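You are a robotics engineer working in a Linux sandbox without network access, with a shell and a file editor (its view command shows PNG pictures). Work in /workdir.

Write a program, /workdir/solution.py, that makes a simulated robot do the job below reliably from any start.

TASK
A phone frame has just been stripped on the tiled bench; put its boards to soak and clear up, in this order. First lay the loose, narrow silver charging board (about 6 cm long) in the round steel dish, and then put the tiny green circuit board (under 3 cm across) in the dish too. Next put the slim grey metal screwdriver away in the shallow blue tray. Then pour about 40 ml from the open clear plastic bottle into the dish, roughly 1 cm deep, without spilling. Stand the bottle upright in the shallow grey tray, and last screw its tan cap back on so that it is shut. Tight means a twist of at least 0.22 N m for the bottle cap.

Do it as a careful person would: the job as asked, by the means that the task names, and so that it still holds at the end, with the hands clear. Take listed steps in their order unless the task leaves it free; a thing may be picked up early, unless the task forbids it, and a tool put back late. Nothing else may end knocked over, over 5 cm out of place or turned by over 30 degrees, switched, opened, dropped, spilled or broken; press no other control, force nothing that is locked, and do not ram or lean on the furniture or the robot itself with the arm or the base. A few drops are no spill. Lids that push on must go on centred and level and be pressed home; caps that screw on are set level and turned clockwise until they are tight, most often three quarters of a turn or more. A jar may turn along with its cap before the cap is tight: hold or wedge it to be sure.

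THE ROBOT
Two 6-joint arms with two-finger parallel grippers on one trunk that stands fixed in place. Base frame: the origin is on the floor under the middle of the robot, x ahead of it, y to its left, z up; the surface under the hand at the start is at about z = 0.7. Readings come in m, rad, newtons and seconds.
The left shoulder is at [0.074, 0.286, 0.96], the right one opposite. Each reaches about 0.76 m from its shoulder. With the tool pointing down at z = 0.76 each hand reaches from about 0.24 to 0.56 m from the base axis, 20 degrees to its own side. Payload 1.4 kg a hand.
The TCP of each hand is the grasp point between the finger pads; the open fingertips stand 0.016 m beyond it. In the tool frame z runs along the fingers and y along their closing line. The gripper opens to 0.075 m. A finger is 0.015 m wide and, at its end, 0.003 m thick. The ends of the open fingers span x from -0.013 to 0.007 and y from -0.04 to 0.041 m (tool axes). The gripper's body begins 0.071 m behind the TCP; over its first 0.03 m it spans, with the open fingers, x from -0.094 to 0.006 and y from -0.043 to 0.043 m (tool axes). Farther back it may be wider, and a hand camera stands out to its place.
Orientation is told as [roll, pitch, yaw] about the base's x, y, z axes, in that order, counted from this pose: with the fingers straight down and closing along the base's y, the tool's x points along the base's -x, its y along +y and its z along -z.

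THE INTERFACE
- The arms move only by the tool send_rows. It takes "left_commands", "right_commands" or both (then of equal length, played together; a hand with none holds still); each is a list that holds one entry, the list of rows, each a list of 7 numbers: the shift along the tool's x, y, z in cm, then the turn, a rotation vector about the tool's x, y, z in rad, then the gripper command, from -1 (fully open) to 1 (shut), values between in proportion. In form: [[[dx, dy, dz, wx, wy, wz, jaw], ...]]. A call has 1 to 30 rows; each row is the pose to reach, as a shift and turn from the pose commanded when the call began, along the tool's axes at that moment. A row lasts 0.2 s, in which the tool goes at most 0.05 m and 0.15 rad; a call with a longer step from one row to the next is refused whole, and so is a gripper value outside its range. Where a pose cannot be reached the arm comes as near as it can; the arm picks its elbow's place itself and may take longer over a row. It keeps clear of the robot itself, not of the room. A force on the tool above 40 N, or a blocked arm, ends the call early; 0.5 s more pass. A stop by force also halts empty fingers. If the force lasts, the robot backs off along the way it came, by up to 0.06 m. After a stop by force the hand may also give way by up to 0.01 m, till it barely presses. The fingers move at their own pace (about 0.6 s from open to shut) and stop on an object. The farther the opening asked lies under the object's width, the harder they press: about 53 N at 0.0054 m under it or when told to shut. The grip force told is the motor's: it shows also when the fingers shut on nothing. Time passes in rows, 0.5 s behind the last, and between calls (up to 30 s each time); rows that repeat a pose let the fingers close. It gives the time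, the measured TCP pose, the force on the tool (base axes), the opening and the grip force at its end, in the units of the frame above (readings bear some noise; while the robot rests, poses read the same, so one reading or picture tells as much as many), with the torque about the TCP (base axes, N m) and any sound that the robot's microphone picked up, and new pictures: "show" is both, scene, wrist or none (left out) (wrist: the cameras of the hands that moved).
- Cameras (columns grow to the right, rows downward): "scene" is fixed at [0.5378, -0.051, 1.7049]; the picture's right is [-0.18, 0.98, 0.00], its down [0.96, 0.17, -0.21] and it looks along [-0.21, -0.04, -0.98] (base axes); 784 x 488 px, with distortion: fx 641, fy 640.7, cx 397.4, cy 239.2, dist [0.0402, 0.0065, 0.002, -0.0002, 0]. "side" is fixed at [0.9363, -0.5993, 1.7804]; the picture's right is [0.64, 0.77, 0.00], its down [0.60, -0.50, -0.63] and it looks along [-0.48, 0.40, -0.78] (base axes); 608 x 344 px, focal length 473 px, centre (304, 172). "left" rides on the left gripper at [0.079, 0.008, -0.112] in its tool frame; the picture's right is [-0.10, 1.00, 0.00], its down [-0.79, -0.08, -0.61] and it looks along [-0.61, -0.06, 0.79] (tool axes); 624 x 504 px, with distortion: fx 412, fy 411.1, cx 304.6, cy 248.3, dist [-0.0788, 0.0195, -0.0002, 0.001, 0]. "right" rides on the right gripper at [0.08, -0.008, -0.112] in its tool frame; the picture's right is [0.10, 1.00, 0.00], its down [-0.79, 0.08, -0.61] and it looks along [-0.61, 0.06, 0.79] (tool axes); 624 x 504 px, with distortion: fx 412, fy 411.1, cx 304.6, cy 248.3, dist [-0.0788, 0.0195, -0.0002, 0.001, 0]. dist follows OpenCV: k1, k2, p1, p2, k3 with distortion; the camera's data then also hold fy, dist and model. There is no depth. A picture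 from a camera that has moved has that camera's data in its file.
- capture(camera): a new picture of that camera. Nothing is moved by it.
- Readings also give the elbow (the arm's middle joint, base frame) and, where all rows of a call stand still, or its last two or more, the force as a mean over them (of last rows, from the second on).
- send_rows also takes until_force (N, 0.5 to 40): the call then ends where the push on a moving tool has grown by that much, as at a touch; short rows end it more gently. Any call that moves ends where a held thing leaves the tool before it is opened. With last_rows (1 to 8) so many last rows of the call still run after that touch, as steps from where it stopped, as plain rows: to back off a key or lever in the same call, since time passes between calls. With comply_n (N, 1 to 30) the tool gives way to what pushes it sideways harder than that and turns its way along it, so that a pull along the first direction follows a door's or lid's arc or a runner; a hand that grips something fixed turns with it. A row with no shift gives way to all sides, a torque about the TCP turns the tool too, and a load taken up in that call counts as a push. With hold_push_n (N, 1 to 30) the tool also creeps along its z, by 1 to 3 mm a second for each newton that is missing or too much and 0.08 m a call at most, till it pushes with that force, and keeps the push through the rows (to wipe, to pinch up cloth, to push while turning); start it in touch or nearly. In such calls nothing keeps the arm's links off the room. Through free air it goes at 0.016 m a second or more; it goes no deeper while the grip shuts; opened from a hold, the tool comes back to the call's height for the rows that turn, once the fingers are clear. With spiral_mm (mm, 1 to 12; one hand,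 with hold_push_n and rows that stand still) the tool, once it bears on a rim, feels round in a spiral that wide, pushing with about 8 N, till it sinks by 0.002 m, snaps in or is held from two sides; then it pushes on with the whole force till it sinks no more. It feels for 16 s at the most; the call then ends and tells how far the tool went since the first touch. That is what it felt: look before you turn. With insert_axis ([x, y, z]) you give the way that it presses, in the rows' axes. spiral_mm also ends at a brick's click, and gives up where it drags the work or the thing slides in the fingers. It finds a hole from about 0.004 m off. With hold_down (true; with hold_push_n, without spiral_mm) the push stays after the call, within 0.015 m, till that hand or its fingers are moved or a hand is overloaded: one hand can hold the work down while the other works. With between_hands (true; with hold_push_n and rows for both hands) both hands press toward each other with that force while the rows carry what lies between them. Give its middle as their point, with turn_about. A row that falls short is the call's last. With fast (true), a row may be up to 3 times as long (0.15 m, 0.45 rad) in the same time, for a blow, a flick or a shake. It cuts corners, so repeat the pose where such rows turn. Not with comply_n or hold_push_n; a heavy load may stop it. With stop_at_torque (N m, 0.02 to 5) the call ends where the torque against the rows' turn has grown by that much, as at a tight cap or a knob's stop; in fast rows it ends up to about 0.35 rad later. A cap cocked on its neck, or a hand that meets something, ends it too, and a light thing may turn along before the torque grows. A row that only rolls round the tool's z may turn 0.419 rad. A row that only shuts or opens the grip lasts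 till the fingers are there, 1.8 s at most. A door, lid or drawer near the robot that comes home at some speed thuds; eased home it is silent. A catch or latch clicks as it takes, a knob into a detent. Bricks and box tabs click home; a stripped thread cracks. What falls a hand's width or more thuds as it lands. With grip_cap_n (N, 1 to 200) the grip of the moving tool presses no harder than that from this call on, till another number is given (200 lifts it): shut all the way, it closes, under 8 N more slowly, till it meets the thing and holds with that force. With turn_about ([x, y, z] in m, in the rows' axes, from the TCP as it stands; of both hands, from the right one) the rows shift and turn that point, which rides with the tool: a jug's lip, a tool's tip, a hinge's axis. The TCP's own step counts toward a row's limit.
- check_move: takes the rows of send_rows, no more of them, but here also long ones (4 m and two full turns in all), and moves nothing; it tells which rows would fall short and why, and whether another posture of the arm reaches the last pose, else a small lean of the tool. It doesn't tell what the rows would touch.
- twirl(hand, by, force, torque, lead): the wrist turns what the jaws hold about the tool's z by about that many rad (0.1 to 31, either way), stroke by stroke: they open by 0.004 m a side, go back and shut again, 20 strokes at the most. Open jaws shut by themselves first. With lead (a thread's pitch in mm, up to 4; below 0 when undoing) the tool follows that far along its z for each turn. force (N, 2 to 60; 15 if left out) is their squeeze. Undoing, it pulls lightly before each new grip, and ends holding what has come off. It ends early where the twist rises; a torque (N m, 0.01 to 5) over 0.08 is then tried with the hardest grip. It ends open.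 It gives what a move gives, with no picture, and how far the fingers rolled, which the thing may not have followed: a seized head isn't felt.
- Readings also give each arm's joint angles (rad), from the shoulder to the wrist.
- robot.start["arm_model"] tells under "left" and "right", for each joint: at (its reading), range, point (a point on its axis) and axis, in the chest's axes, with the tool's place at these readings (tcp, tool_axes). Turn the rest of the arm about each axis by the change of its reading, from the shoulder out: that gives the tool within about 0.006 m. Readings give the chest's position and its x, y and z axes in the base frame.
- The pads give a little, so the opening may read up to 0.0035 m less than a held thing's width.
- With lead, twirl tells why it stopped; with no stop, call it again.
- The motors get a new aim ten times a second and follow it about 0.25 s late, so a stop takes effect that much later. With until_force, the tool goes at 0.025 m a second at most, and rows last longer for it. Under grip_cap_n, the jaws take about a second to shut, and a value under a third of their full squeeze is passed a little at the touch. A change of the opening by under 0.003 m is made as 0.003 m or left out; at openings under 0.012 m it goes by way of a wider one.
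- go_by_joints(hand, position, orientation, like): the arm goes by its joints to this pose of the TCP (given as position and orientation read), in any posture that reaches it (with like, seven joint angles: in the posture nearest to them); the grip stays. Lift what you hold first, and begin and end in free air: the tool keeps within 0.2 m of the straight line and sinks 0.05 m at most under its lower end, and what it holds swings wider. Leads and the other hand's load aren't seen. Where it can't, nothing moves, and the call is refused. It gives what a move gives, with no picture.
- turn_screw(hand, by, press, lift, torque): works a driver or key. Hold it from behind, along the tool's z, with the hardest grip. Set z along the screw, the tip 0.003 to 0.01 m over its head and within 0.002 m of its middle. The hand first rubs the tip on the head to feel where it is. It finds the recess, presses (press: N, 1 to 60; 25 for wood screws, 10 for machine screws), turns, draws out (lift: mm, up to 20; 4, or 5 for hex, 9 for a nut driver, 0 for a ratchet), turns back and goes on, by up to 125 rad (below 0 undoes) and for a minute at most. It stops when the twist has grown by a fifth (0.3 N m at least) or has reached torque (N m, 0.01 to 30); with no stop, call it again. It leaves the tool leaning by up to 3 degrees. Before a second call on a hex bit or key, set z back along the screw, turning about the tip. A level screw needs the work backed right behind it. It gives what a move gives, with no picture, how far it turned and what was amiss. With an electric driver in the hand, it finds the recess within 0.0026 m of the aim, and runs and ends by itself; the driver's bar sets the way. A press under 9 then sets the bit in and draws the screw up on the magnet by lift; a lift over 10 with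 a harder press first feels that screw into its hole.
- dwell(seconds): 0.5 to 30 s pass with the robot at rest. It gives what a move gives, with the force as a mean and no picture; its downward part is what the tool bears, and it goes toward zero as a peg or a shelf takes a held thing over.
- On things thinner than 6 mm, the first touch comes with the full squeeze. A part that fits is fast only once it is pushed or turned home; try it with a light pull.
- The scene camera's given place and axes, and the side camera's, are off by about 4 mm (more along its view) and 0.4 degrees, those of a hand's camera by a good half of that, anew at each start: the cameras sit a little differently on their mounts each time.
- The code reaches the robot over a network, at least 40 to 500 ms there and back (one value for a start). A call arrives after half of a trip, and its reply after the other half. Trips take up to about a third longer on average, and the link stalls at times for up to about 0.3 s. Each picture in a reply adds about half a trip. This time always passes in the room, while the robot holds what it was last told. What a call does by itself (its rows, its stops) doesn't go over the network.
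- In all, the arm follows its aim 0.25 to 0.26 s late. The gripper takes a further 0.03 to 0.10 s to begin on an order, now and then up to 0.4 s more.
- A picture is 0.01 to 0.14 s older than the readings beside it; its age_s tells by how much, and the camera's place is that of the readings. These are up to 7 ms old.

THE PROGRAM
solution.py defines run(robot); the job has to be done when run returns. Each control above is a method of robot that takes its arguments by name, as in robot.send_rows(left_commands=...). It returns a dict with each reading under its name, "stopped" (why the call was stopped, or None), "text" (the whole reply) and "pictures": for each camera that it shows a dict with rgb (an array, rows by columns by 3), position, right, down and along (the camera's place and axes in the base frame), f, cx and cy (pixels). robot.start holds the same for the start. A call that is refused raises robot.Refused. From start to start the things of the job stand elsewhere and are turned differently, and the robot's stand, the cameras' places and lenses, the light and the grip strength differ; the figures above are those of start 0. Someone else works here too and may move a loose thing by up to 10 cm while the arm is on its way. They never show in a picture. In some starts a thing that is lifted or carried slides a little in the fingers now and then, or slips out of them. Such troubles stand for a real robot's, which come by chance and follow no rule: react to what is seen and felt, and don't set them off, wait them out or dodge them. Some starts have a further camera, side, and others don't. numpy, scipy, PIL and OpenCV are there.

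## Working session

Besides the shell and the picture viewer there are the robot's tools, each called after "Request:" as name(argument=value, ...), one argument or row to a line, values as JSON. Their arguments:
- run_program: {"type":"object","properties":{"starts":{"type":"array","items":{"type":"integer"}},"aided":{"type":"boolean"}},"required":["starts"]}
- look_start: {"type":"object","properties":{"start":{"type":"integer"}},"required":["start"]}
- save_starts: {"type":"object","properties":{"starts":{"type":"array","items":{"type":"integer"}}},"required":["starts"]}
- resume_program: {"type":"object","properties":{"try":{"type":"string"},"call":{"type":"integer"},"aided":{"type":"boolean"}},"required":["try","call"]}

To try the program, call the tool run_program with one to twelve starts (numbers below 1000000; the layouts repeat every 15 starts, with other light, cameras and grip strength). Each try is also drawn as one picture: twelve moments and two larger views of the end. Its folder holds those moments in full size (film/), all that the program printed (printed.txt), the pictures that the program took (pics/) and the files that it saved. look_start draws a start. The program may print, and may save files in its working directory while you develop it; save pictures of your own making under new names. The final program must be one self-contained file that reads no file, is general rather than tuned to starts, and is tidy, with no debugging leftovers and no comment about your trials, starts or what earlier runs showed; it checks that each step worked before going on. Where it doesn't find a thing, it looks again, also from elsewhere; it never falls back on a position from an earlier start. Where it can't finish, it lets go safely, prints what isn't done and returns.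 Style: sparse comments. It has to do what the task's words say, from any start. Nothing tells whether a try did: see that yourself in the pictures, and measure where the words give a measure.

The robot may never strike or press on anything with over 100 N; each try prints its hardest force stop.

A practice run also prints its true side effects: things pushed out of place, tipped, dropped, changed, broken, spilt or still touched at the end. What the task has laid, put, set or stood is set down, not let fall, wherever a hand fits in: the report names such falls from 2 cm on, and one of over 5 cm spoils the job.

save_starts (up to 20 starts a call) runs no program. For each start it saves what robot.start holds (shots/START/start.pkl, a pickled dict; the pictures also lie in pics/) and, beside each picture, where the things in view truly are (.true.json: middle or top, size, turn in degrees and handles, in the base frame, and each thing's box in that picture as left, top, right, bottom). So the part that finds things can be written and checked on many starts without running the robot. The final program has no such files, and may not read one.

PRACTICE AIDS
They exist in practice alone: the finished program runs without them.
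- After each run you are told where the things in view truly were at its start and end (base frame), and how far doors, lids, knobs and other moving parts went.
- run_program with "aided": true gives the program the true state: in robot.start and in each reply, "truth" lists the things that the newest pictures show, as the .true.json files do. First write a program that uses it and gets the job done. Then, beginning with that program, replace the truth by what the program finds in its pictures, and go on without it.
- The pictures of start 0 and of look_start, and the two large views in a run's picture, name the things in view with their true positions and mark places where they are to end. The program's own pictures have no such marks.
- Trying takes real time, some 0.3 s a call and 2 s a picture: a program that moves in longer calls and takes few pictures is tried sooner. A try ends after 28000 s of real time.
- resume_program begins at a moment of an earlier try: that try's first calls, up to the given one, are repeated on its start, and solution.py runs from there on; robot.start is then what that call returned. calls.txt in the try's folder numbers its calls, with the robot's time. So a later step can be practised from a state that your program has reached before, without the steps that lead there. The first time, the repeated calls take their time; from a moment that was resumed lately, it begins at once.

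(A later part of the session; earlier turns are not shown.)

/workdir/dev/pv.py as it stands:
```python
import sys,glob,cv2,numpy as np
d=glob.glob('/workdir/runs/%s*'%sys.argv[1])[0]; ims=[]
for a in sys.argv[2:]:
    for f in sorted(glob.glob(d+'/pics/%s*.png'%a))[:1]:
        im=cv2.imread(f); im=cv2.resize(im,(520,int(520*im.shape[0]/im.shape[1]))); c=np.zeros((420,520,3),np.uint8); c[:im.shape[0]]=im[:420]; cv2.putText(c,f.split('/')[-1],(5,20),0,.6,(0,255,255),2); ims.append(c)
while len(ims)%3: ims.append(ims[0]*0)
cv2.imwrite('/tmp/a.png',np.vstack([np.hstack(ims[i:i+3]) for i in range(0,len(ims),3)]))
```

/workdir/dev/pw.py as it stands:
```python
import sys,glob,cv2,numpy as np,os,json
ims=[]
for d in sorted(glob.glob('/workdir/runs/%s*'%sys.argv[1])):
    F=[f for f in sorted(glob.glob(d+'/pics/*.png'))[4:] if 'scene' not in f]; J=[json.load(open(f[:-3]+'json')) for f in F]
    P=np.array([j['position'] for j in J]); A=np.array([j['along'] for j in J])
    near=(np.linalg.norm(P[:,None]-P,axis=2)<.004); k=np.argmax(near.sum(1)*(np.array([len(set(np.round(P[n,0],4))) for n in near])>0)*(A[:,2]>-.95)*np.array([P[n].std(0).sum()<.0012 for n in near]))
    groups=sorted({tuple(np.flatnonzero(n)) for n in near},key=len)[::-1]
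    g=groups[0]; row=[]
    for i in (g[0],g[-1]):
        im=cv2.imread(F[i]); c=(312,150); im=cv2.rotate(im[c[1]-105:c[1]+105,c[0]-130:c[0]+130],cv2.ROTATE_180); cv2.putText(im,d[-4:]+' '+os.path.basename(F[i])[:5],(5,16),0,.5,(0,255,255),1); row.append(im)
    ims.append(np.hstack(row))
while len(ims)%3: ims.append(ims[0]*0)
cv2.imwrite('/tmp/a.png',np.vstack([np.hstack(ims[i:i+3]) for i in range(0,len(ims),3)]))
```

Request:
run_program(
  starts=[1045,1046,1047,1048,1049,1050,1051,1052],
)

```text
start 1045: the program ran to its end; ended at 760 s after 317 calls; force stops 0; side effects: none; picture: runs/071_start1045/film.png
truly, at the start (base frame, m): charging board middle [0.264, 0.091, 0.702], turned 109.0 degrees; dish top [0.487, 0.097, 0.704], turned 70.0 degrees; small circuit board middle [0.296, 0.279, 0.701], turned 133.0 degrees; steel alcohol dish middle [0.487, 0.097, 0.716], turned 70.0 degrees; grey precision screwdriver middle [0.402, 0.366, 0.704], turned -115.0 degrees; board tray top [0.52, 0.29, 0.702], turned -90.0 degrees; alcohol bottle middle [0.66, -0.189, 0.778], turned 103.0 degrees; scrap tray top [0.382, -0.047, 0.702], turned -176.0 degrees; bottle cap middle [0.34, 0.09, 0.711], turned -90.0 degrees; grey scrap tray middle [0.382, -0.047, 0.712], turned -176.0 degrees; blue board tray middle [0.52, 0.29, 0.712], turned -90.0 degrees; foil tape strip middle [0.584, 0.088, 0.702], turned -90.0 degrees; foil tape tail middle [0.604, 0.088, 0.702], turned to -0.2 degrees (shut 0.0, open 100.0); stripped phone frame middle [0.6, 0.05, 0.703], turned -90.0 degrees; foil tape tail middle [0.62, 0.088, 0.702], turned to 0.2 degrees (shut 0.0, open 100.0); empty red can middle [0.566, 0.504, 0.768], turned -132.0 degrees
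truly, at the end (base frame, m): charging board middle [0.483, 0.096, 0.706], turned 147.0 degrees; dish top [0.488, 0.097, 0.704], turned 70.0 degrees; small circuit board middle [0.479, 0.104, 0.707], turned 77.0 degrees; steel alcohol dish middle [0.488, 0.097, 0.716], turned 70.0 degrees; grey precision screwdriver middle [0.523, 0.289, 0.706], turned -110.0 degrees; board tray top [0.52, 0.29, 0.702], turned -90.0 degrees; alcohol bottle middle [0.369, -0.053, 0.78], turned 170.0 degrees; scrap tray top [0.382, -0.047, 0.702], turned -176.0 degrees; sponge middle [0.43, -0.658, 0.716]; empty red can middle [0.566, 0.504, 0.768], turned -132.0 degrees; blue board tray middle [0.52, 0.29, 0.712], turned -90.0 degrees; blue phone cover middle [0.325, -0.745, 0.711], turned 0.0 degrees; blue donor phone middle [0.325, -0.745, 0.706], turned 0.0 degrees; bottle cap middle [0.369, -0.053, 0.85], turned -12.0 degrees; donor phone screen middle [0.325, -0.745, 0.701], slid to 0.0001 (shut 0.0, open 0.001)
truly, parts that move: foil tape tail turns from 0 (shut) to 100 (open) degrees: -0.2 at the start, -0.2 to -0.2 on the way, -0.2 at the end; foil tape tail turns from 0 (shut) to 100 (open) degrees: 0.2 at the start, 0.2 to 0.2 on the way, 0.2 at the end; near board catch slides from 0 (shut) to 1 (open) mm: -0 at the start, -0 to -0 on the way, -0 at the end; far board catch slides from 0 (shut) to 1 (open) mm: -0 at the start, -0 to -0 on the way, -0 at the end; foil tape tail turns from 0 (shut) to 100 (open) degrees: -0.2 at the start, -0.2 to -0.2 on the way, -0.2 at the end; curved tweezers arm turns from 0 (shut) to 4 (open) degrees: -0 at the start, -0 to -0 on the way, -0 at the end; donor phone screen slides from 0 (shut) to 1 (open) mm: 0.1 at the start, 0.1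 to 0.1 on the way, 0.1 at the end
Trying again: the left arm was stopped: stopped in row 7 (left hand): the held thing left the tool; the commanded pose is now the measured one.
Poured about 40 ml.

start 1046: the program ran to its end; ended at 750 s after 305 calls; force stops 0; side effects: none; picture: runs/071_start1046/film.png
truly, at the start (base frame, m): charging board middle [0.376, -0.003, 0.702], turned 118.0 degrees; dish top [0.529, -0.006, 0.704], turned -31.0 degrees; small circuit board middle [0.529, 0.183, 0.701], turned -92.0 degrees; steel alcohol dish middle [0.529, -0.006, 0.716], turned -31.0 degrees; grey precision screwdriver middle [0.497, 0.293, 0.704], turned 108.0 degrees; board tray top [0.62, 0.19, 0.702], turned -90.0 degrees; alcohol bottle middle [0.641, -0.271, 0.778], turned 92.0 degrees; scrap tray top [0.444, -0.303, 0.702], turned -81.0 degrees; grey scrap tray middle [0.444, -0.303, 0.712], turned -81.0 degrees; bottle cap middle [0.44, -0.01, 0.711], turned -90.0 degrees; blue board tray middle [0.62, 0.19, 0.712], turned -90.0 degrees
truly, at the end (base frame, m): charging board middle [0.528, -0.008, 0.706], turned 120.0 degrees; dish top [0.529, -0.006, 0.704], turned -31.0 degrees; small circuit board middle [0.533, -0.01, 0.708], turned -46.0 degrees; steel alcohol dish middle [0.529, -0.006, 0.716], turned -31.0 degrees; grey precision screwdriver middle [0.586, 0.189, 0.706], turned -90.0 degrees; board tray top [0.62, 0.19, 0.702], turned -90.0 degrees; alcohol bottle middle [0.436, -0.311, 0.78], turned 82.0 degrees; scrap tray top [0.444, -0.303, 0.702], turned -81.0 degrees; bottle cap middle [0.436, -0.311, 0.85], turned -41.0 degrees; grey scrap tray middle [0.444, -0.303, 0.712], turned -81.0 degrees
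truly, parts that move: foil tape tail turns from 0 (shut) to 100 (open) degrees: -0.2 at the start, -0.2 to -0.2 on the way, -0.2 at the end; foil tape tail turns from 0 (shut) to 100 (open) degrees: 0.2 at the start, 0.2 to 0.2 on the way, 0.2 at the end; foil tape tail turns from 0 (shut) to 100 (open) degrees: -0.2 at the start, -0.2 to -0.2 on the way, -0.2 at the end; near board catch slides from 0 (shut) to 1 (open) mm: -0 at the start, -0 to -0 on the way, -0 at the end; far board catch slides from 0 (shut) to 1 (open) mm: -0 at the start, -0 to -0 on the way, -0 at the end; pliers handle turns from 0 (shut) to 38 (open) degrees: 0 at the start, 0 to 0 on the way, 0 at the end
Poured about 39 ml.

start 1047: the program ran to its end; ended at 771 s after 306 calls; force stops 0; side effects: none; picture: runs/071_start1047/film.png
truly, at the start (base frame, m): charging board middle [0.257, 0.194, 0.702], turned -132.0 degrees; dish top [0.395, 0.003, 0.704], turned 136.0 degrees; small circuit board middle [0.213, 0.139, 0.701], turned -82.0 degrees; steel alcohol dish middle [0.395, 0.003, 0.716], turned 136.0 degrees; grey precision screwdriver middle [0.339, 0.331, 0.704], turned -127.0 degrees; board tray top [0.47, 0.19, 0.702], turned -90.0 degrees; alcohol bottle middle [0.495, -0.281, 0.778], turned -156.0 degrees; scrap tray top [0.305, -0.16, 0.702], turned -10.0 degrees; bottle cap middle [0.29, -0.01, 0.711], turned -90.0 degrees; grey scrap tray middle [0.305, -0.16, 0.712], turned -10.0 degrees; blue board tray middle [0.47, 0.19, 0.712], turned -90.0 degrees; foil tape strip middle [0.534, -0.012, 0.702], turned -90.0 degrees; foil tape tail middle [0.554, -0.012, 0.702], turned to -0.2 degrees (shut 0.0, open 100.0); foil tape tail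 middle [0.57, -0.012, 0.702], turned to 0.2 degrees (shut 0.0, open 100.0); stripped phone frame middle [0.55, -0.05, 0.703], turned -90.0 degrees; empty red can middle [0.516, 0.404, 0.768], turned -132.0 degrees
truly, at the end (base frame, m): charging board middle [0.428, 0.004, 0.706], turned -41.0 degrees; dish top [0.434, 0.005, 0.704], turned 145.0 degrees; small circuit board middle [0.441, 0.002, 0.707], turned -52.0 degrees; steel alcohol dish middle [0.434, 0.005, 0.716], turned 145.0 degrees; grey precision screwdriver middle [0.466, 0.187, 0.706], turned -111.0 degrees; board tray top [0.47, 0.19, 0.702], turned -90.0 degrees; alcohol bottle middle [0.3, -0.164, 0.78], turned -84.0 degrees; scrap tray top [0.305, -0.16, 0.702], turned -10.0 degrees; bottle cap middle [0.3, -0.164, 0.85], turned 64.0 degrees; empty red can middle [0.516, 0.404, 0.768], turned -132.0 degrees; grey scrap tray middle [0.305, -0.16, 0.712], turned -10.0 degrees; narrow charger lead tip middle [0.543, -0.493, 0.703], turned 179.0 degrees; blue board tray middle [0.47, 0.19, 0.712], turned -90.0 degrees; sponge middle [0.38, -0.758, 0.716]
truly, parts that move: foil tape tail turns from 0 (shut) to 100 (open) degrees: -0.2 at the start, -0.2 to -0.2 on the way, -0.2 at the end; foil tape tail turns from 0 (shut) to 100 (open) degrees: 0.2 at the start, 0.2 to 0.2 on the way, 0.2 at the end; far board catch slides from 0 (shut) to 1 (open) mm: -0 at the start, -0 to -0 on the way, -0 at the end; pliers handle turns from 0 (shut) to 38 (open) degrees: 0 at the start, 0 to 0 on the way, 0 at the end; near board catch slides from 0 (shut) to 1 (open) mm: -0 at the start, -0 to -0 on the way, -0 at the end; curved tweezers arm turns from 0 (shut) to 4 (open) degrees: -0 at the start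, -0 to -0 on the way, -0 at the end
Trying again: the chip is not between the fingers.
Poured about 38 ml.

start 1048: the program ran to its end; ended at 902 s after 357 calls; force stops 0; side effects: none; picture: runs/071_start1048/film.png
truly, at the start (base frame, m): charging board middle [0.422, 0.05, 0.702], turned -97.0 degrees; dish top [0.504, -0.06, 0.704], turned -126.0 degrees; small circuit board middle [0.346, 0.096, 0.701], turned -121.0 degrees; steel alcohol dish middle [0.504, -0.06, 0.716], turned -126.0 degrees; grey precision screwdriver middle [0.403, 0.3, 0.704], turned -116.0 degrees; board tray top [0.57, 0.14, 0.702], turned -90.0 degrees; alcohol bottle middle [0.633, -0.307, 0.778], turned 133.0 degrees; scrap tray top [0.432, -0.292, 0.702], turned 148.0 degrees; bottle cap middle [0.39, -0.06, 0.711], turned -90.0 degrees; grey scrap tray middle [0.432, -0.292, 0.712], turned 148.0 degrees; blue board tray middle [0.57, 0.14, 0.712], turned -90.0 degrees; foil tape strip middle [0.634, -0.062, 0.702], turned -90.0 degrees; empty red can middle [0.616, 0.354, 0.768], turned -132.0 degrees
truly, at the end (base frame, m): charging board middle [0.498, -0.061, 0.706], turned -120.0 degrees; dish top [0.503, -0.06, 0.704], turned -126.0 degrees; small circuit board middle [0.502, -0.065, 0.708], turned 130.0 degrees; steel alcohol dish middle [0.503, -0.06, 0.716], turned -126.0 degrees; grey precision screwdriver middle [0.568, 0.137, 0.706], turned -90.0 degrees; board tray top [0.57, 0.14, 0.702], turned -90.0 degrees; alcohol bottle middle [0.418, -0.291, 0.78], turned -174.0 degrees; scrap tray top [0.432, -0.292, 0.702], turned 148.0 degrees; bottle cap middle [0.418, -0.291, 0.85], turned 18.0 degrees; grey scrap tray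 middle [0.432, -0.292, 0.712], turned 148.0 degrees; empty red can middle [0.616, 0.354, 0.768], turned -132.0 degrees
truly, parts that move: foil tape tail turns from 0 (shut) to 100 (open) degrees: -0.2 at the start, -0.2 to -0.2 on the way, -0.2 at the end; foil tape tail turns from 0 (shut) to 100 (open) degrees: 0.2 at the start, 0.2 to 0.2 on the way, 0.2 at the end; near board catch slides from 0 (shut) to 1 (open) mm: -0 at the start, -0 to -0 on the way, -0 at the end; far board catch slides from 0 (shut) to 1 (open) mm: -0 at the start, -0 to -0 on the way, -0 at the end; foil tape tail turns from 0 (shut) to 100 (open) degrees: -0.2 at the start, -0.2 to -0.2 on the way, -0.2 at the end; curved tweezers arm turns from 0 (shut) to 4 (open) degrees: -0 at the start, -0 to -0 on the way, -0 at the end
Trying again: the dish is out of reach with this grip.
Trying again: the hands are too close together at the dish.
Trying again: the dish is not under the bottle.
Poured about 41 ml.

start 1049: the program ran to its end; ended at 690 s after 276 calls; force stops 0; side effects: none; picture: runs/071_start1049/film.png
truly, at the start (base frame, m): charging board middle [0.371, 0.168, 0.702], turned -150.0 degrees; dish top [0.475, 0.025, 0.704], turned 95.0 degrees; small circuit board middle [0.458, 0.103, 0.701], turned 138.0 degrees; steel alcohol dish middle [0.475, 0.025, 0.716], turned 95.0 degrees; grey precision screwdriver middle [0.296, 0.19, 0.704], turned 115.0 degrees; board tray top [0.52, 0.24, 0.702], turned -90.0 degrees; alcohol bottle middle [0.69, -0.175, 0.778], turned 75.0 degrees; scrap tray top [0.329, -0.25, 0.702], turned 92.0 degrees; bottle cap middle [0.34, 0.04, 0.711], turned -90.0 degrees; grey scrap tray middle [0.329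, -0.25, 0.712], turned 92.0 degrees; blue board tray middle [0.52, 0.24, 0.712], turned -90.0 degrees; foil tape strip middle [0.584, 0.038, 0.702], turned -90.0 degrees; stripped phone frame middle [0.6, 0.0, 0.703], turned -90.0 degrees; foil tape tail middle [0.604, 0.038, 0.702], turned to -0.2 degrees (shut 0.0, open 100.0); foil tape tail middle [0.62, 0.038, 0.702], turned to 0.2 degrees (shut 0.0, open 100.0)
truly, at the end (base frame, m): charging board middle [0.476, 0.026, 0.706], turned 151.0 degrees; dish top [0.478, 0.023, 0.704], turned 96.0 degrees; small circuit board middle [0.477, 0.019, 0.708], turned 73.0 degrees; steel alcohol dish middle [0.478, 0.023, 0.716], turned 96.0 degrees; grey precision screwdriver middle [0.515, 0.242, 0.706], turned 109.0 degrees; board tray top [0.52, 0.24, 0.702], turned -90.0 degrees; alcohol bottle middle [0.323, -0.251, 0.78], turned 128.0 degrees; scrap tray top [0.329, -0.25, 0.702], turned 92.0 degrees; bottle cap middle [0.323, -0.251, 0.85], turned 1.0 degrees; grey scrap tray middle [0.329, -0.25, 0.712], turned 92.0 degrees; empty red can middle [0.566, 0.454, 0.768], turned -132.0 degrees; sponge middle [0.43, -0.708, 0.716]; blue board tray middle [0.52, 0.24, 0.712], turned -90.0 degrees
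truly, parts that move: foil tape tail turns from 0 (shut) to 100 (open) degrees: -0.2 at the start, -0.2 to -0.2 on the way, -0.2 at the end; foil tape tail turns from 0 (shut) to 100 (open) degrees: 0.2 at the start, 0.2 to 0.2 on the way, 0.2 at the end; far board catch slides from 0 (shut) to 1 (open) mm: -0 at the start, -0 to -0 on the way, -0 at the end; near board catch slides from 0 (shut) to 1 (open) mm: -0 at the start, -0 to -0 on the way, -0 at the end; foil tape tail turns from 0 (shut) to 100 (open) degrees: -0.2 at the start, -0.2 to -0.2 on the way, -0.2 at the end; straight tweezers arm turns from 0 (shut) to 4 (open) degrees: -0 at the start, -0 to -0 on the way, -0 at the end
Poured about 39 ml.

start 1050: the program ran to its end; ended at 726 s after 305 calls; force stops 0; side effects: none; picture: runs/071_start1050/film.png
truly, at the start (base frame, m): charging board middle [0.334, 0.073, 0.702], turned 14.0 degrees; dish top [0.529, -0.134, 0.704], turned 172.0 degrees; small circuit board middle [0.327, 0.174, 0.701], turned -60.0 degrees; steel alcohol dish middle [0.529, -0.134, 0.716], turned 172.0 degrees; grey precision screwdriver middle [0.443, 0.214, 0.704], turned 33.0 degrees; board tray top [0.505, 0.061, 0.702], turned 6.0 degrees; alcohol bottle middle [0.611, -0.286, 0.778], turned 104.0 degrees; scrap tray top [0.363, -0.298, 0.702], turned -175.0 degrees; grey scrap tray middle [0.363, -0.298, 0.712], turned -175.0 degrees; bottle cap middle [0.39, -0.06, 0.711], turned -90.0 degrees; blue board tray middle [0.505, 0.061, 0.712], turned 6.0 degrees; stripped phone frame middle [0.65, -0.1, 0.703], turned -90.0 degrees; foil tape strip middle [0.634, -0.062, 0.702], turned -90.0 degrees
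truly, at the end (base frame, m): charging board middle [0.526, -0.138, 0.706], turned 12.0 degrees; dish top [0.532, -0.134, 0.704], turned 172.0 degrees; small circuit board middle [0.531, -0.131, 0.707], turned 118.0 degrees; steel alcohol dish middle [0.532, -0.134, 0.716], turned 172.0 degrees; grey precision screwdriver middle [0.504, 0.062, 0.706], turned 30.0 degrees; board tray top [0.505, 0.061, 0.702], turned 6.0 degrees; alcohol bottle middle [0.356, -0.298, 0.78], turned 29.0 degrees; scrap tray top [0.363, -0.298, 0.702], turned -175.0 degrees; bottle cap middle [0.356, -0.298, 0.85], turned 47.0 degrees; grey scrap tray middle [0.363, -0.298, 0.712], turned -175.0 degrees
truly, parts that move: foil tape tail turns from 0 (shut) to 100 (open) degrees: -0.2 at the start, -0.2 to -0.2 on the way, -0.2 at the end; foil tape tail turns from 0 (shut) to 100 (open) degrees: 0.2 at the start, 0.2 to 0.2 on the way, 0.2 at the end; far board catch slides from 0 (shut) to 1 (open) mm: -0 at the start, -0 to -0 on the way, -0 at the end; near board catch slides from 0 (shut) to 1 (open) mm: -0 at the start, -0 to -0 on the way, -0 at the end; foil tape tail turns from 0 (shut) to 100 (open) degrees: -0.2 at the start, -0.2 to -0.2 on the way, -0.2 at the end
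Poured about 39 ml.

start 1051: the program ran to its end; ended at 758 s after 292 calls; force stops 0; side effects: none; picture: runs/071_start1051/film.png
truly, at the start (base frame, m): charging board middle [0.343, 0.184, 0.702], turned 65.0 degrees; dish top [0.42, 0.032, 0.704], turned -11.0 degrees; small circuit board middle [0.289, 0.127, 0.701], turned 68.0 degrees; steel alcohol dish middle [0.42, 0.032, 0.716], turned -11.0 degrees; grey precision screwdriver middle [0.245, 0.183, 0.704], turned -8.0 degrees; board tray top [0.47, 0.19, 0.702], turned -90.0 degrees; alcohol bottle middle [0.565, -0.203, 0.778], turned 98.0 degrees; scrap tray top [0.374, -0.211, 0.702], turned 143.0 degrees; bottle cap middle [0.29, -0.01, 0.711], turned -90.0 degrees; blue board tray middle [0.47, 0.19, 0.712], turned -90.0 degrees; grey scrap tray middle [0.374, -0.211, 0.712], turned 143.0 degrees; foil tape strip middle [0.534, -0.012, 0.702], turned -90.0 degrees; foil tape tail middle [0.554, -0.012, 0.702], turned to -0.2 degrees (shut 0.0, open 100.0); foil tape tail middle [0.57, -0.012, 0.702], turned to 0.2 degrees (shut 0.0, open 100.0); stripped phone frame middle [0.55, -0.05, 0.703], turned -90.0 degrees; empty red can middle [0.516, 0.404, 0.768], turned -132.0 degrees
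truly, at the end (base frame, m): charging board middle [0.413, 0.033, 0.706], turned 31.0 degrees; dish top [0.417, 0.031, 0.704], turned -10.0 degrees; small circuit board middle [0.412, 0.029, 0.708], turned 70.0 degrees; steel alcohol dish middle [0.417, 0.031, 0.716], turned -10.0 degrees; grey precision screwdriver middle [0.471, 0.189, 0.706], turned 71.0 degrees; board tray top [0.47, 0.189, 0.702], turned -90.0 degrees; alcohol bottle middle [0.364, -0.218, 0.78], turned 149.0 degrees; scrap tray top [0.374, -0.211, 0.702], turned 143.0 degrees; bottle cap middle [0.364, -0.218, 0.85], turned 28.0 degrees; empty red can middle [0.516, 0.404, 0.768], turned -132.0 degrees; grey scrap tray middle [0.374, -0.211, 0.712], turned 143.0 degrees; narrow charger lead tip middle [0.543, -0.493, 0.703], turned 179.0 degrees; blue board tray middle [0.47, 0.189, 0.712], turned -90.0 degrees; sponge middle [0.38, -0.758, 0.716]
truly, parts that move: foil tape tail turns from 0 (shut) to 100 (open) degrees: -0.2 at the start, -0.2 to -0.2 on the way, -0.2 at the end; foil tape tail turns from 0 (shut) to 100 (open) degrees: 0.2 at the start, 0.2 to 0.2 on the way, 0.2 at the end; near board catch slides from 0 (shut) to 1 (open) mm: -0 at the start, -0 to -0 on the way, -0 at the end; far board catch slides from 0 (shut) to 1 (open) mm: -0 at the start, -0 to -0 on the way, -0 at the end; foil tape tail turns from 0 (shut) to 100 (open) degrees: -0.2 at the start, -0.2 to -0.2 on the way, -0.2 at the end
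Poured about 40 ml.

start 1052: the program ran to its end; ended at 805 s after 282 calls; force stops 0; side effects: none; picture: runs/071_start1052/film.png
truly, at the start (base frame, m): charging board middle [0.277, 0.058, 0.702], turned -78.0 degrees; dish top [0.441, -0.006, 0.704], turned 129.0 degrees; small circuit board middle [0.31, 0.193, 0.701], turned 140.0 degrees; steel alcohol dish middle [0.441, -0.006, 0.716], turned 129.0 degrees; grey precision screwdriver middle [0.35, 0.237, 0.704], turned -20.0 degrees; board tray top [0.52, 0.19, 0.702], turned -90.0 degrees; alcohol bottle middle [0.586, -0.181, 0.778], turned 163.0 degrees; scrap tray top [0.407, -0.229, 0.702], turned -73.0 degrees; bottle cap middle [0.34, -0.01, 0.711], turned -90.0 degrees; grey scrap tray middle [0.407, -0.229, 0.712], turned -73.0 degrees; blue board tray middle [0.52, 0.19, 0.712], turned -90.0 degrees; foil tape strip middle [0.584, -0.012, 0.702], turned -90.0 degrees; stripped phone frame middle [0.6, -0.05, 0.703], turned -90.0 degrees; empty red can middle [0.566, 0.404, 0.768], turned -132.0 degrees
truly, at the end (base frame, m): charging board middle [0.441, -0.007, 0.706], turned -130.0 degrees; dish top [0.44, -0.007, 0.704], turned 129.0 degrees; small circuit board middle [0.445, 0.013, 0.707], turned 81.0 degrees; steel alcohol dish middle [0.44, -0.007, 0.716], turned 129.0 degrees; grey precision screwdriver middle [0.516, 0.191, 0.706], turned -70.0 degrees; board tray top [0.52, 0.19, 0.702], turned -90.0 degrees; alcohol bottle middle [0.398, -0.235, 0.78], turned 125.0 degrees; scrap tray top [0.407, -0.229, 0.702], turned -73.0 degrees; bottle cap middle [0.398, -0.235, 0.85], turned -18.0 degrees; grey scrap tray middle [0.407, -0.229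, 0.712], turned -73.0 degrees; empty red can middle [0.566, 0.404, 0.768], turned -132.0 degrees
truly, parts that move: foil tape tail turns from 0 (shut) to 100 (open) degrees: -0.2 at the start, -0.2 to -0.2 on the way, -0.2 at the end; foil tape tail turns from 0 (shut) to 100 (open) degrees: 0.2 at the start, 0.2 to 0.2 on the way, 0.2 at the end; near board catch slides from 0 (shut) to 1 (open) mm: -0 at the start, -0 to -0 on the way, -0 at the end; far board catch slides from 0 (shut) to 1 (open) mm: -0 at the start, -0 to -0 on the way, -0 at the end; foil tape tail turns from 0 (shut) to 100 (open) degrees: -0.2 at the start, -0.2 to -0.2 on the way, -0.2 at the end
Poured about 39 ml.
```

```bash
cd /workdir/dev; python pw.py 071; cp /tmp/a.png /tmp/b.png; python - <<'E'
import glob,cv2,numpy as np,os
F=sorted(glob.glob('/workdir/runs/071_start1047/pics/*scene.png')); print([os.path.basename(f)[:3] for f in F]); print(' '.join(os.path.basename(f)[:5] for f in sorted(glob.glob('/workdir/runs/071_start1047/pics/*.png'))[20:48]))
ims=[]
for f in F[1:13]:
    im=cv2.imread(f)[220:460,330:590].copy(); cv2.putText(im,os.path.basename(f)[:3],(5,16),0,.5,(0,255,255),1); ims.append(im)
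while len(ims)%6: ims.append(ims[0]*0)
cv2.imwrite('/tmp/a.png',np.vstack([cv2.imread('/tmp/b.png')]+[np.hstack(ims[i:i+6]) for i in range(0,len(ims),6)]))
E
```

```text
['000', '004', '052', '073', '074', '088', '102', '125', '126', '145', '146', '266', '278']
049_r 052_s 055_l 064_l 073_s 074_s 077_r 088_s 091_r 102_s 105_r 116_r 125_s 126_s 128_l 136_l 145_s 146_s 149_r 152_r 163_r 167_r 169_l 172_l 173_r 179_l 180_r 185_l
```

View /tmp/a.png

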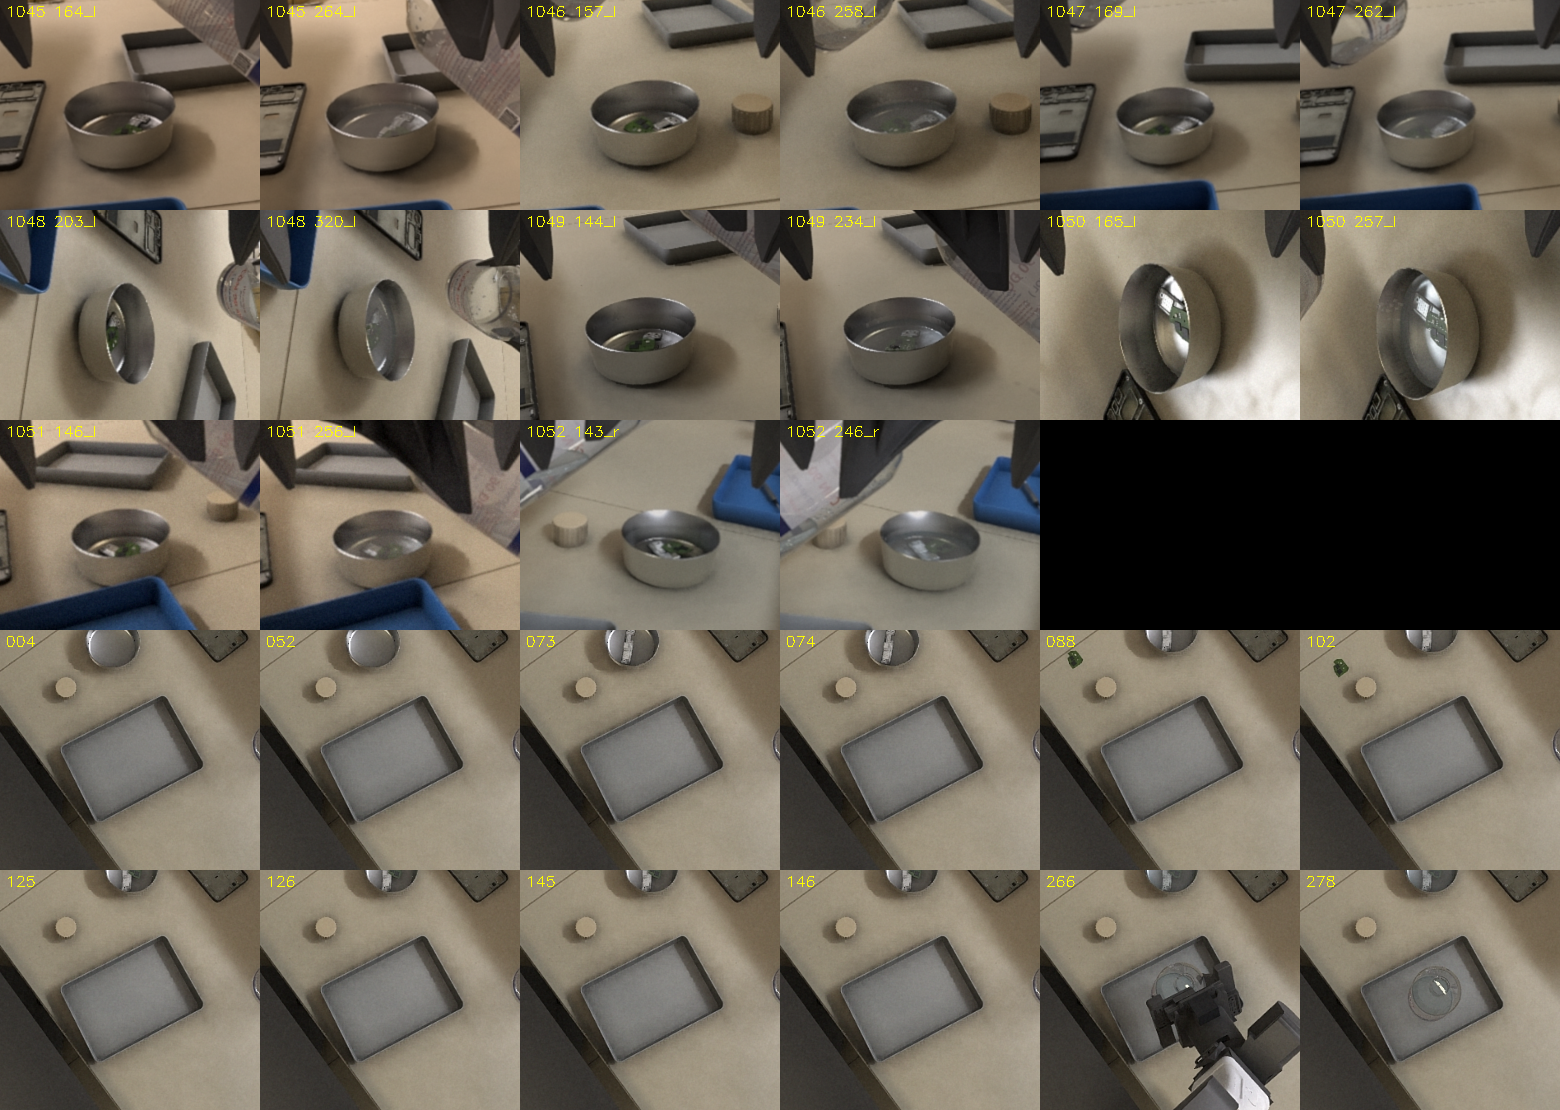

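```bash
cd /workdir/dev; sed -n 52,76p ../runs/071_start1047/calls.txt | awk '{printf "%s:%s%s ",$1,$2,($4=="capture"?"C":"")}'; ls ../runs/071_start1047/film; python pv.py 071_start1047 074 077 088 091
```

```text
52:141.5 53:142.8 54:145.1 55:149.9 56:150.1C 57:161.6C 58:178.9 59:179.1C 60:183.4 61:185.8 62:186.9 63:188.8 64:190.5 65:194.0 66:196.6 67:201.7 68:201.9C 69:216.8 70:217.0C 71:219.4 72:220.5 73:221.6 74:223.5 75:225.2 76:227.2 00_0s.png
01_43s.png
02_75s.png
03_119s.png
04_179s.png
05_217s.png
06_283s.png
07_335s.png
08_452s.png
09_613s.png
10_666s.png
11_771s.png
```

View /tmp/a.png

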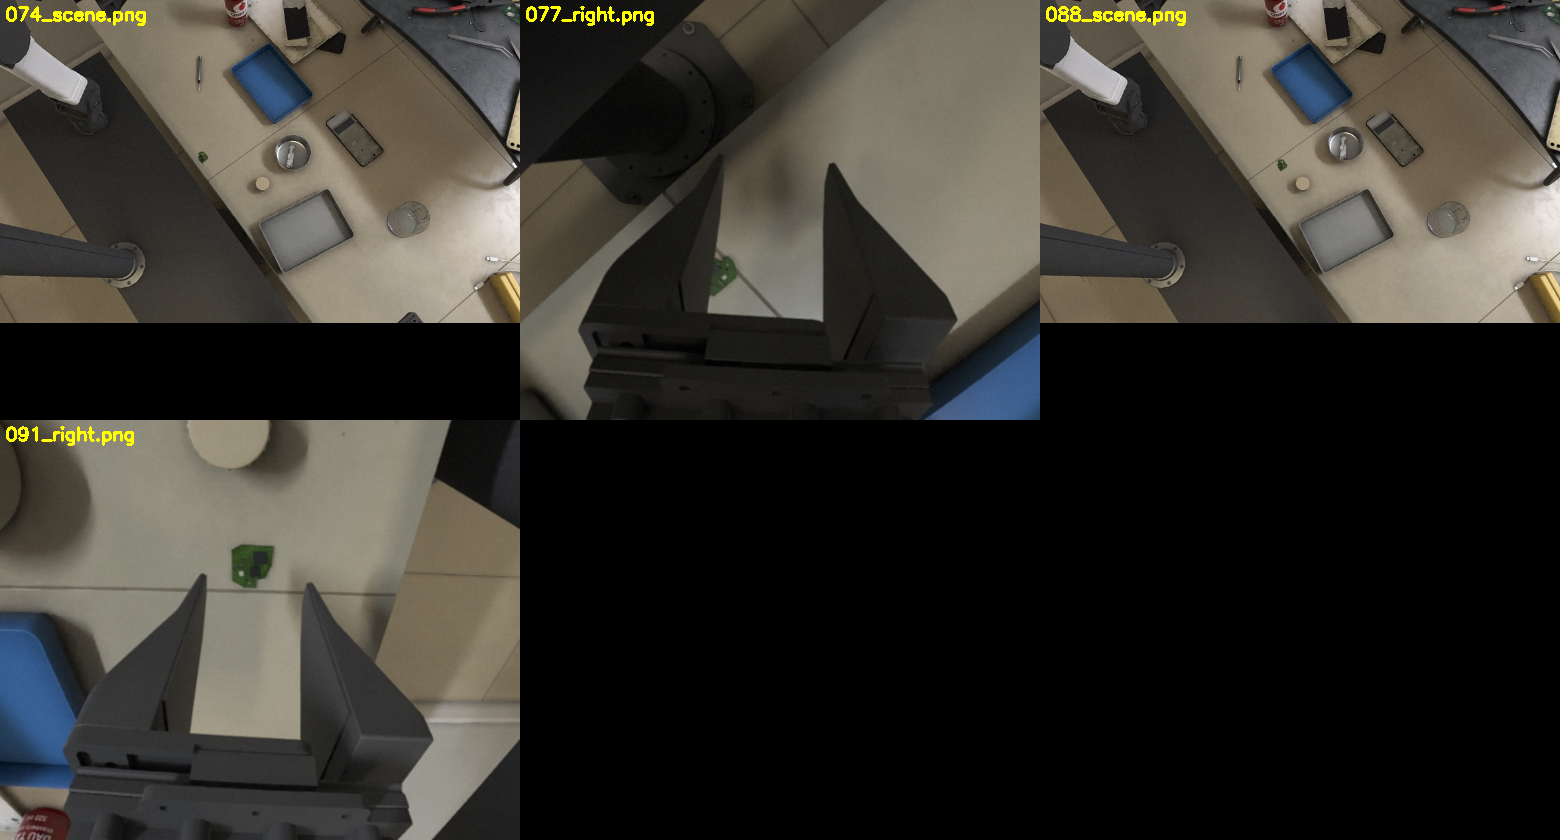

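```bash
cd /workdir/dev; cat > ../solution.py <<'E'
def run(robot):
    s = robot.start
    print(s["right_position"], s["right_orientation"], s["right_contact_force"])
E
```

```text
(no output)
```

Request:
resume_program(
  try="071_start1047",
  call=64,
)

```text
start 1047: the program ran to its end; ended at 191 s after 0 calls; force stops 0; side effects: small board is still touched; picture: runs/072_start1047/film.png
truly, at the start (base frame, m): charging board middle [0.257, 0.194, 0.702], turned -132.0 degrees; dish top [0.395, 0.003, 0.704], turned 136.0 degrees; small circuit board middle [0.213, 0.139, 0.701], turned -82.0 degrees; steel alcohol dish middle [0.395, 0.003, 0.716], turned 136.0 degrees; grey precision screwdriver middle [0.339, 0.331, 0.704], turned -127.0 degrees; board tray top [0.47, 0.19, 0.702], turned -90.0 degrees; alcohol bottle middle [0.495, -0.281, 0.778], turned -156.0 degrees; scrap tray top [0.305, -0.16, 0.702], turned -10.0 degrees; bottle cap middle [0.29, -0.01, 0.711], turned -90.0 degrees; grey scrap tray middle [0.305, -0.16, 0.712], turned -10.0 degrees; blue board tray middle [0.47, 0.19, 0.712], turned -90.0 degrees; foil tape strip middle [0.534, -0.012, 0.702], turned -90.0 degrees; foil tape tail middle [0.554, -0.012, 0.702], turned to -0.2 degrees (shut 0.0, open 100.0); foil tape tail middle [0.57, -0.012, 0.702], turned to 0.2 degrees (shut 0.0, open 100.0); stripped phone frame middle [0.55, -0.05, 0.703], turned -90.0 degrees; empty red can middle [0.516, 0.404, 0.768], turned -132.0 degrees
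truly, at the end (base frame, m): charging board middle [0.391, 0.006, 0.706], turned -47.0 degrees; dish top [0.397, 0.006, 0.704], turned 140.0 degrees; small circuit board middle [0.246, 0.071, 0.701], turned -86.0 degrees; steel alcohol dish middle [0.397, 0.006, 0.716], turned 140.0 degrees; grey precision screwdriver middle [0.339, 0.331, 0.704], turned -127.0 degrees; board tray top [0.47, 0.19, 0.702], turned -90.0 degrees; alcohol bottle middle [0.495, -0.281, 0.778], turned -156.0 degrees; scrap tray top [0.305, -0.16, 0.702], turned -10.0 degrees; bottle cap middle [0.29, -0.01, 0.711], turned -90.0 degrees; grey scrap tray middle [0.305, -0.16, 0.712], turned -10.0 degrees; blue board tray middle [0.47, 0.19, 0.712], turned -90.0 degrees; foil tape strip middle [0.534, -0.012, 0.702], turned -90.0 degrees; foil tape tail middle [0.554, -0.012, 0.702], turned to -0.2 degrees (shut 0.0, open 100.0); stripped phone frame middle [0.55, -0.05, 0.703], turned -90.0 degrees; foil tape tail middle [0.57, -0.012, 0.702], turned to 0.2 degrees (shut 0.0, open 100.0); empty red can middle [0.516, 0.404, 0.768], turned -132.0 degrees
truly, parts that move: foil tape tail turns from 0 (shut) to 100 (open) degrees: -0.2 at the start, -0.2 to -0.2 on the way, -0.2 at the end; foil tape tail turns from 0 (shut) to 100 (open) degrees: 0.2 at the start, 0.2 to 0.2 on the way, 0.2 at the end; pliers handle turns from 0 (shut) to 38 (open) degrees: 0 at the start, 0 to 0 on the way, 0 at the end
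[0.2575, 0.0686, 0.7184] [-0.021, 0.499, -0.798] [0.1, 0.6, 8.3]
```

Request:
resume_program(
  try="071_start1047",
  call=65,
)

```text
start 1047: the program ran to its end; ended at 194 s after 0 calls; force stops 0; side effects: small board is still touched; dish is still touched; picture: runs/073_start1047/film.png
truly, at the start (base frame, m): charging board middle [0.257, 0.194, 0.702], turned -132.0 degrees; dish top [0.395, 0.003, 0.704], turned 136.0 degrees; small circuit board middle [0.213, 0.139, 0.701], turned -82.0 degrees; steel alcohol dish middle [0.395, 0.003, 0.716], turned 136.0 degrees; grey precision screwdriver middle [0.339, 0.331, 0.704], turned -127.0 degrees; board tray top [0.47, 0.19, 0.702], turned -90.0 degrees; alcohol bottle middle [0.495, -0.281, 0.778], turned -156.0 degrees; scrap tray top [0.305, -0.16, 0.702], turned -10.0 degrees; bottle cap middle [0.29, -0.01, 0.711], turned -90.0 degrees; grey scrap tray middle [0.305, -0.16, 0.712], turned -10.0 degrees; blue board tray middle [0.47, 0.19, 0.712], turned -90.0 degrees; foil tape strip middle [0.534, -0.012, 0.702], turned -90.0 degrees; foil tape tail middle [0.554, -0.012, 0.702], turned to -0.2 degrees (shut 0.0, open 100.0); foil tape tail middle [0.57, -0.012, 0.702], turned to 0.2 degrees (shut 0.0, open 100.0); stripped phone frame middle [0.55, -0.05, 0.703], turned -90.0 degrees; empty red can middle [0.516, 0.404, 0.768], turned -132.0 degrees
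truly, at the end (base frame, m): charging board middle [0.428, 0.005, 0.706], turned -41.0 degrees; dish top [0.434, 0.005, 0.704], turned 145.0 degrees; small circuit board middle [0.28, 0.065, 0.701], turned -86.0 degrees; steel alcohol dish middle [0.434, 0.005, 0.716], turned 145.0 degrees; grey precision screwdriver middle [0.339, 0.331, 0.704], turned -127.0 degrees; board tray top [0.47, 0.19, 0.702], turned -90.0 degrees; alcohol bottle middle [0.495, -0.281, 0.778], turned -156.0 degrees; scrap tray top [0.305, -0.16, 0.702], turned -10.0 degrees; bottle cap middle [0.29, -0.01, 0.711], turned -90.0 degrees; blue board tray middle [0.47, 0.19, 0.712], turned -90.0 degrees; grey scrap tray middle [0.305, -0.16, 0.712], turned -10.0 degrees; foil tape strip middle [0.534, -0.012, 0.702], turned -90.0 degrees; foil tape tail middle [0.554, -0.012, 0.702], turned to -0.2 degrees (shut 0.0, open 100.0); stripped phone frame middle [0.55, -0.05, 0.703], turned -90.0 degrees; foil tape tail middle [0.57, -0.012, 0.702], turned to 0.2 degrees (shut 0.0, open 100.0); empty red can middle [0.516, 0.404, 0.768], turned -132.0 degrees
truly, parts that move: foil tape tail turns from 0 (shut) to 100 (open) degrees: -0.2 at the start, -0.2 to -0.2 on the way, -0.2 at the end; foil tape tail turns from 0 (shut) to 100 (open) degrees: 0.2 at the start, 0.2 to 0.2 on the way, 0.2 at the end
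[0.2954, 0.0625, 0.719] [-0.072, 0.515, -0.82] [-6.0, -1.2, 6.5]
```

```bash
cd /workdir/dev; ls; grep -n "def drag" -A48 p_job.py; cat fin.sh
```

```text
A.txt
B.txt
b.sh
bak1
bak2
bak3
base.py
cal.pkl
calib.pkl
ds.py
e1.py
e10.py
e11.py
e12.py
e13.py
e14.py
e15.py
e16.py
e17.py
e2.py
e3.py
e4.py
e5.py
e6.py
e7.py
e8.py
e9.py
ed.py
fin.sh
final_a.py
final_b.py
hv.py
kin.py
lay.py
lib.py
lv.py
mk.sh
mkset.py
mont.py
notes.txt
nt.sh
old
p_arm.py
p_cap.py
p_eyes.py
p_job.py
p_kin.py
p_plan.py
p_pour.py
p_run.py
p_view.py
p_world.py
pours.pkl
pours.py
pr.sh
pv.py
pw.py
pz.py
rp.py
set.pkl
sim.py
sr.sh
st.py
state.py
t1.py
t10.py
t11.py
t12.py
t13.py
t14.py
t15.py
t16.py
t17.py
t18.py
t19.py
t2.py
t20.py
t21.py
t22.py
t23.py
t24.py
t25.py
t26.py
t27.py
t28.py
t29.py
t3.py
t30.py
t31.py
t32.py
t33.py
t34.py
t35.py
t36.py
t37.py
t38.py
t4.py
t40.py
t41.py
t42.py
t43.py
t44.py
t45.py
t46.py
t47.py
t48.py
t5.py
t50.py
t51.py
t52.py
t53.py
t54.py
t55.py
t56.py
t57.py
t58.py
t59.py
t6.py
t60.py
t61.py
t62.py
t63.py
t64.py
t65.py
t66.py
t67.py
t68.py
t7.py
t70.py
t71.py
t72.py
t73.py
t74.py
t75.py
t76.py
t77.py
t78.py
t79.py
t8.py
t80.py
t81.py
t82.py
t83.py
t84.py
t85.py
t86.py
t87.py
t88.py
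t89.py
t9.py
t90.py
t91.py
t92.py
t93.py
t94.py
t95.py
t96.py
t97.py
tr.sh
tr2.py
tr_blue tray.pkl
tr_bottle.pkl
tr_can.pkl
tr_cap.pkl
tr_charger.pkl
tr_chip.pkl
tr_dish.pkl
tr_grey tray.pkl
tr_phone.pkl
tr_screwdriver.pkl
train.py
trainA.pkl
trainB.pkl
trk.py
views0.pkl
views0f.pkl
vw.py
wlooks.py
x1.py
x2.py
x3.py
x4.py
x5.py
x6.py
x7.py
x8.py
x9.py
xarm.py
xcom.py
xlib.py
xlog.py
xrun.py
y1.py
y2.py
y3.py
y4.py
y5.py
y6.py
y7.py
y8.py
y8_.py
y9.py
69:    def drag(self, name, home):
70-        """Slide a thing that cannot be pinched where it lies to a better spot, under the closed fingertips."""
71-        thing, ways = self.things[name], []
72-        others = [other for other in self.things.values() if other is not thing]
73-        for shift in np.vstack([heading(rad(np.arange(0, 360, 30))) * length for length in (0.05, 0.1)]):
74-            swept = np.linspace(0, shift, 8)[:, None] + thing.carry(thing.shape.points)
75-            gaps = np.min([other.distance(swept) for other in others], (0, 2))
76-            if gaps.min() >= min(gaps[0], 0.005) and swept[-1, :, 0].min() > self.front + 0.02:
77-                cost = min(self.best_grip(thing.shifted(shift), home)[0], 20) + 60 * norm(shift)
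78-                ways.append((cost + 20 * norm(thing.foot + shift - self.things[home].foot) - 20 * gaps[-1], shift))
79-        yaw, lean = grid(rad(np.arange(0, 360, 15)), rad(LEANS))
80-        R = tool_axes(yaw, lean)
81-        p, costs = thing.foot + UP * thing.shape.top - fingertips(R, lean), [np.inf]
82-        for _, shift in sorted(ways, key=lambda way: way[0]):
83-            shifts = [0, HOVER, shift / 2, shift, shift + HOVER]
84-            costs = [self.strain(arm, p, R, hand_balls(0), [name], shifts) + lean ** 2 for arm in self.arms]
85-            if np.isfinite(costs).any():
86-                break
87-        side, k = divmod(cheapest(np.ravel(costs), f"no hand can get at the {name}"), len(p))
88-        arm, p, R = self.arms[side], p[k], R[k]
89-        arm.jaw = -0.2
90-        self.go(arm, p + HOVER, R)
91-        p = p - thing.foot + self.look(arm, name).foot
92-        arm.grip(0, grip_cap_n=15)
93-        arm.land(p, R, 3)
94-        p[2] = arm.pose()[0][2]
95-        arm.line(p + shift, R, step=0.004, push=3)
96-        arm.line(p + shift + HOVER, R, step=0.006)
97-
98-    def pick(self, name, home):
99-        """The arm that has picked the thing up; None if it had to be dragged first."""
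100-        grip = GRIPS[name]
101-        for looks in range(5):
102-            _, *best = self.best_grip(self.things[name], home)
103-            if not best or name == "chip" and self.misses[name] > 2:
104-                self.misses[name] = 0
105-                return self.drag(name, home)
106-            arm, p, R, width = best
107-            if looks and arm.is_near(p + HOVER, R):
108-                break
109-            arm.jaw = 1 - 2 * grip.opening / FULL_OPENING
110-            self.go(arm, p + HOVER, R)
111-            self.look(arm, name)
112-        else:
113-            raise Trouble(f"the {name} does not hold still")
114-        arm.land(p, R, 3)
115-        arm.grip(grip.shut, rows=5, grip_cap_n=grip.force)
116-        if abs(arm.width - width) > 0.0035 or arm.value("grasp_force") < 6:
117-            self.doubts += [self.things[name]] * (name != "chip")
#!/bin/bash
cd /workdir/dev; ./mk.sh p_kin.py p_arm.py p_view.py p_world.py p_plan.py p_eyes.py p_job.py p_pour.py p_cap.py p_run.py; python -m pyflakes ../solution.py; python -c "import ast;ast.parse(open('../solution.py').read())"; wc ../solution.py; md5sum ../solution.py
```

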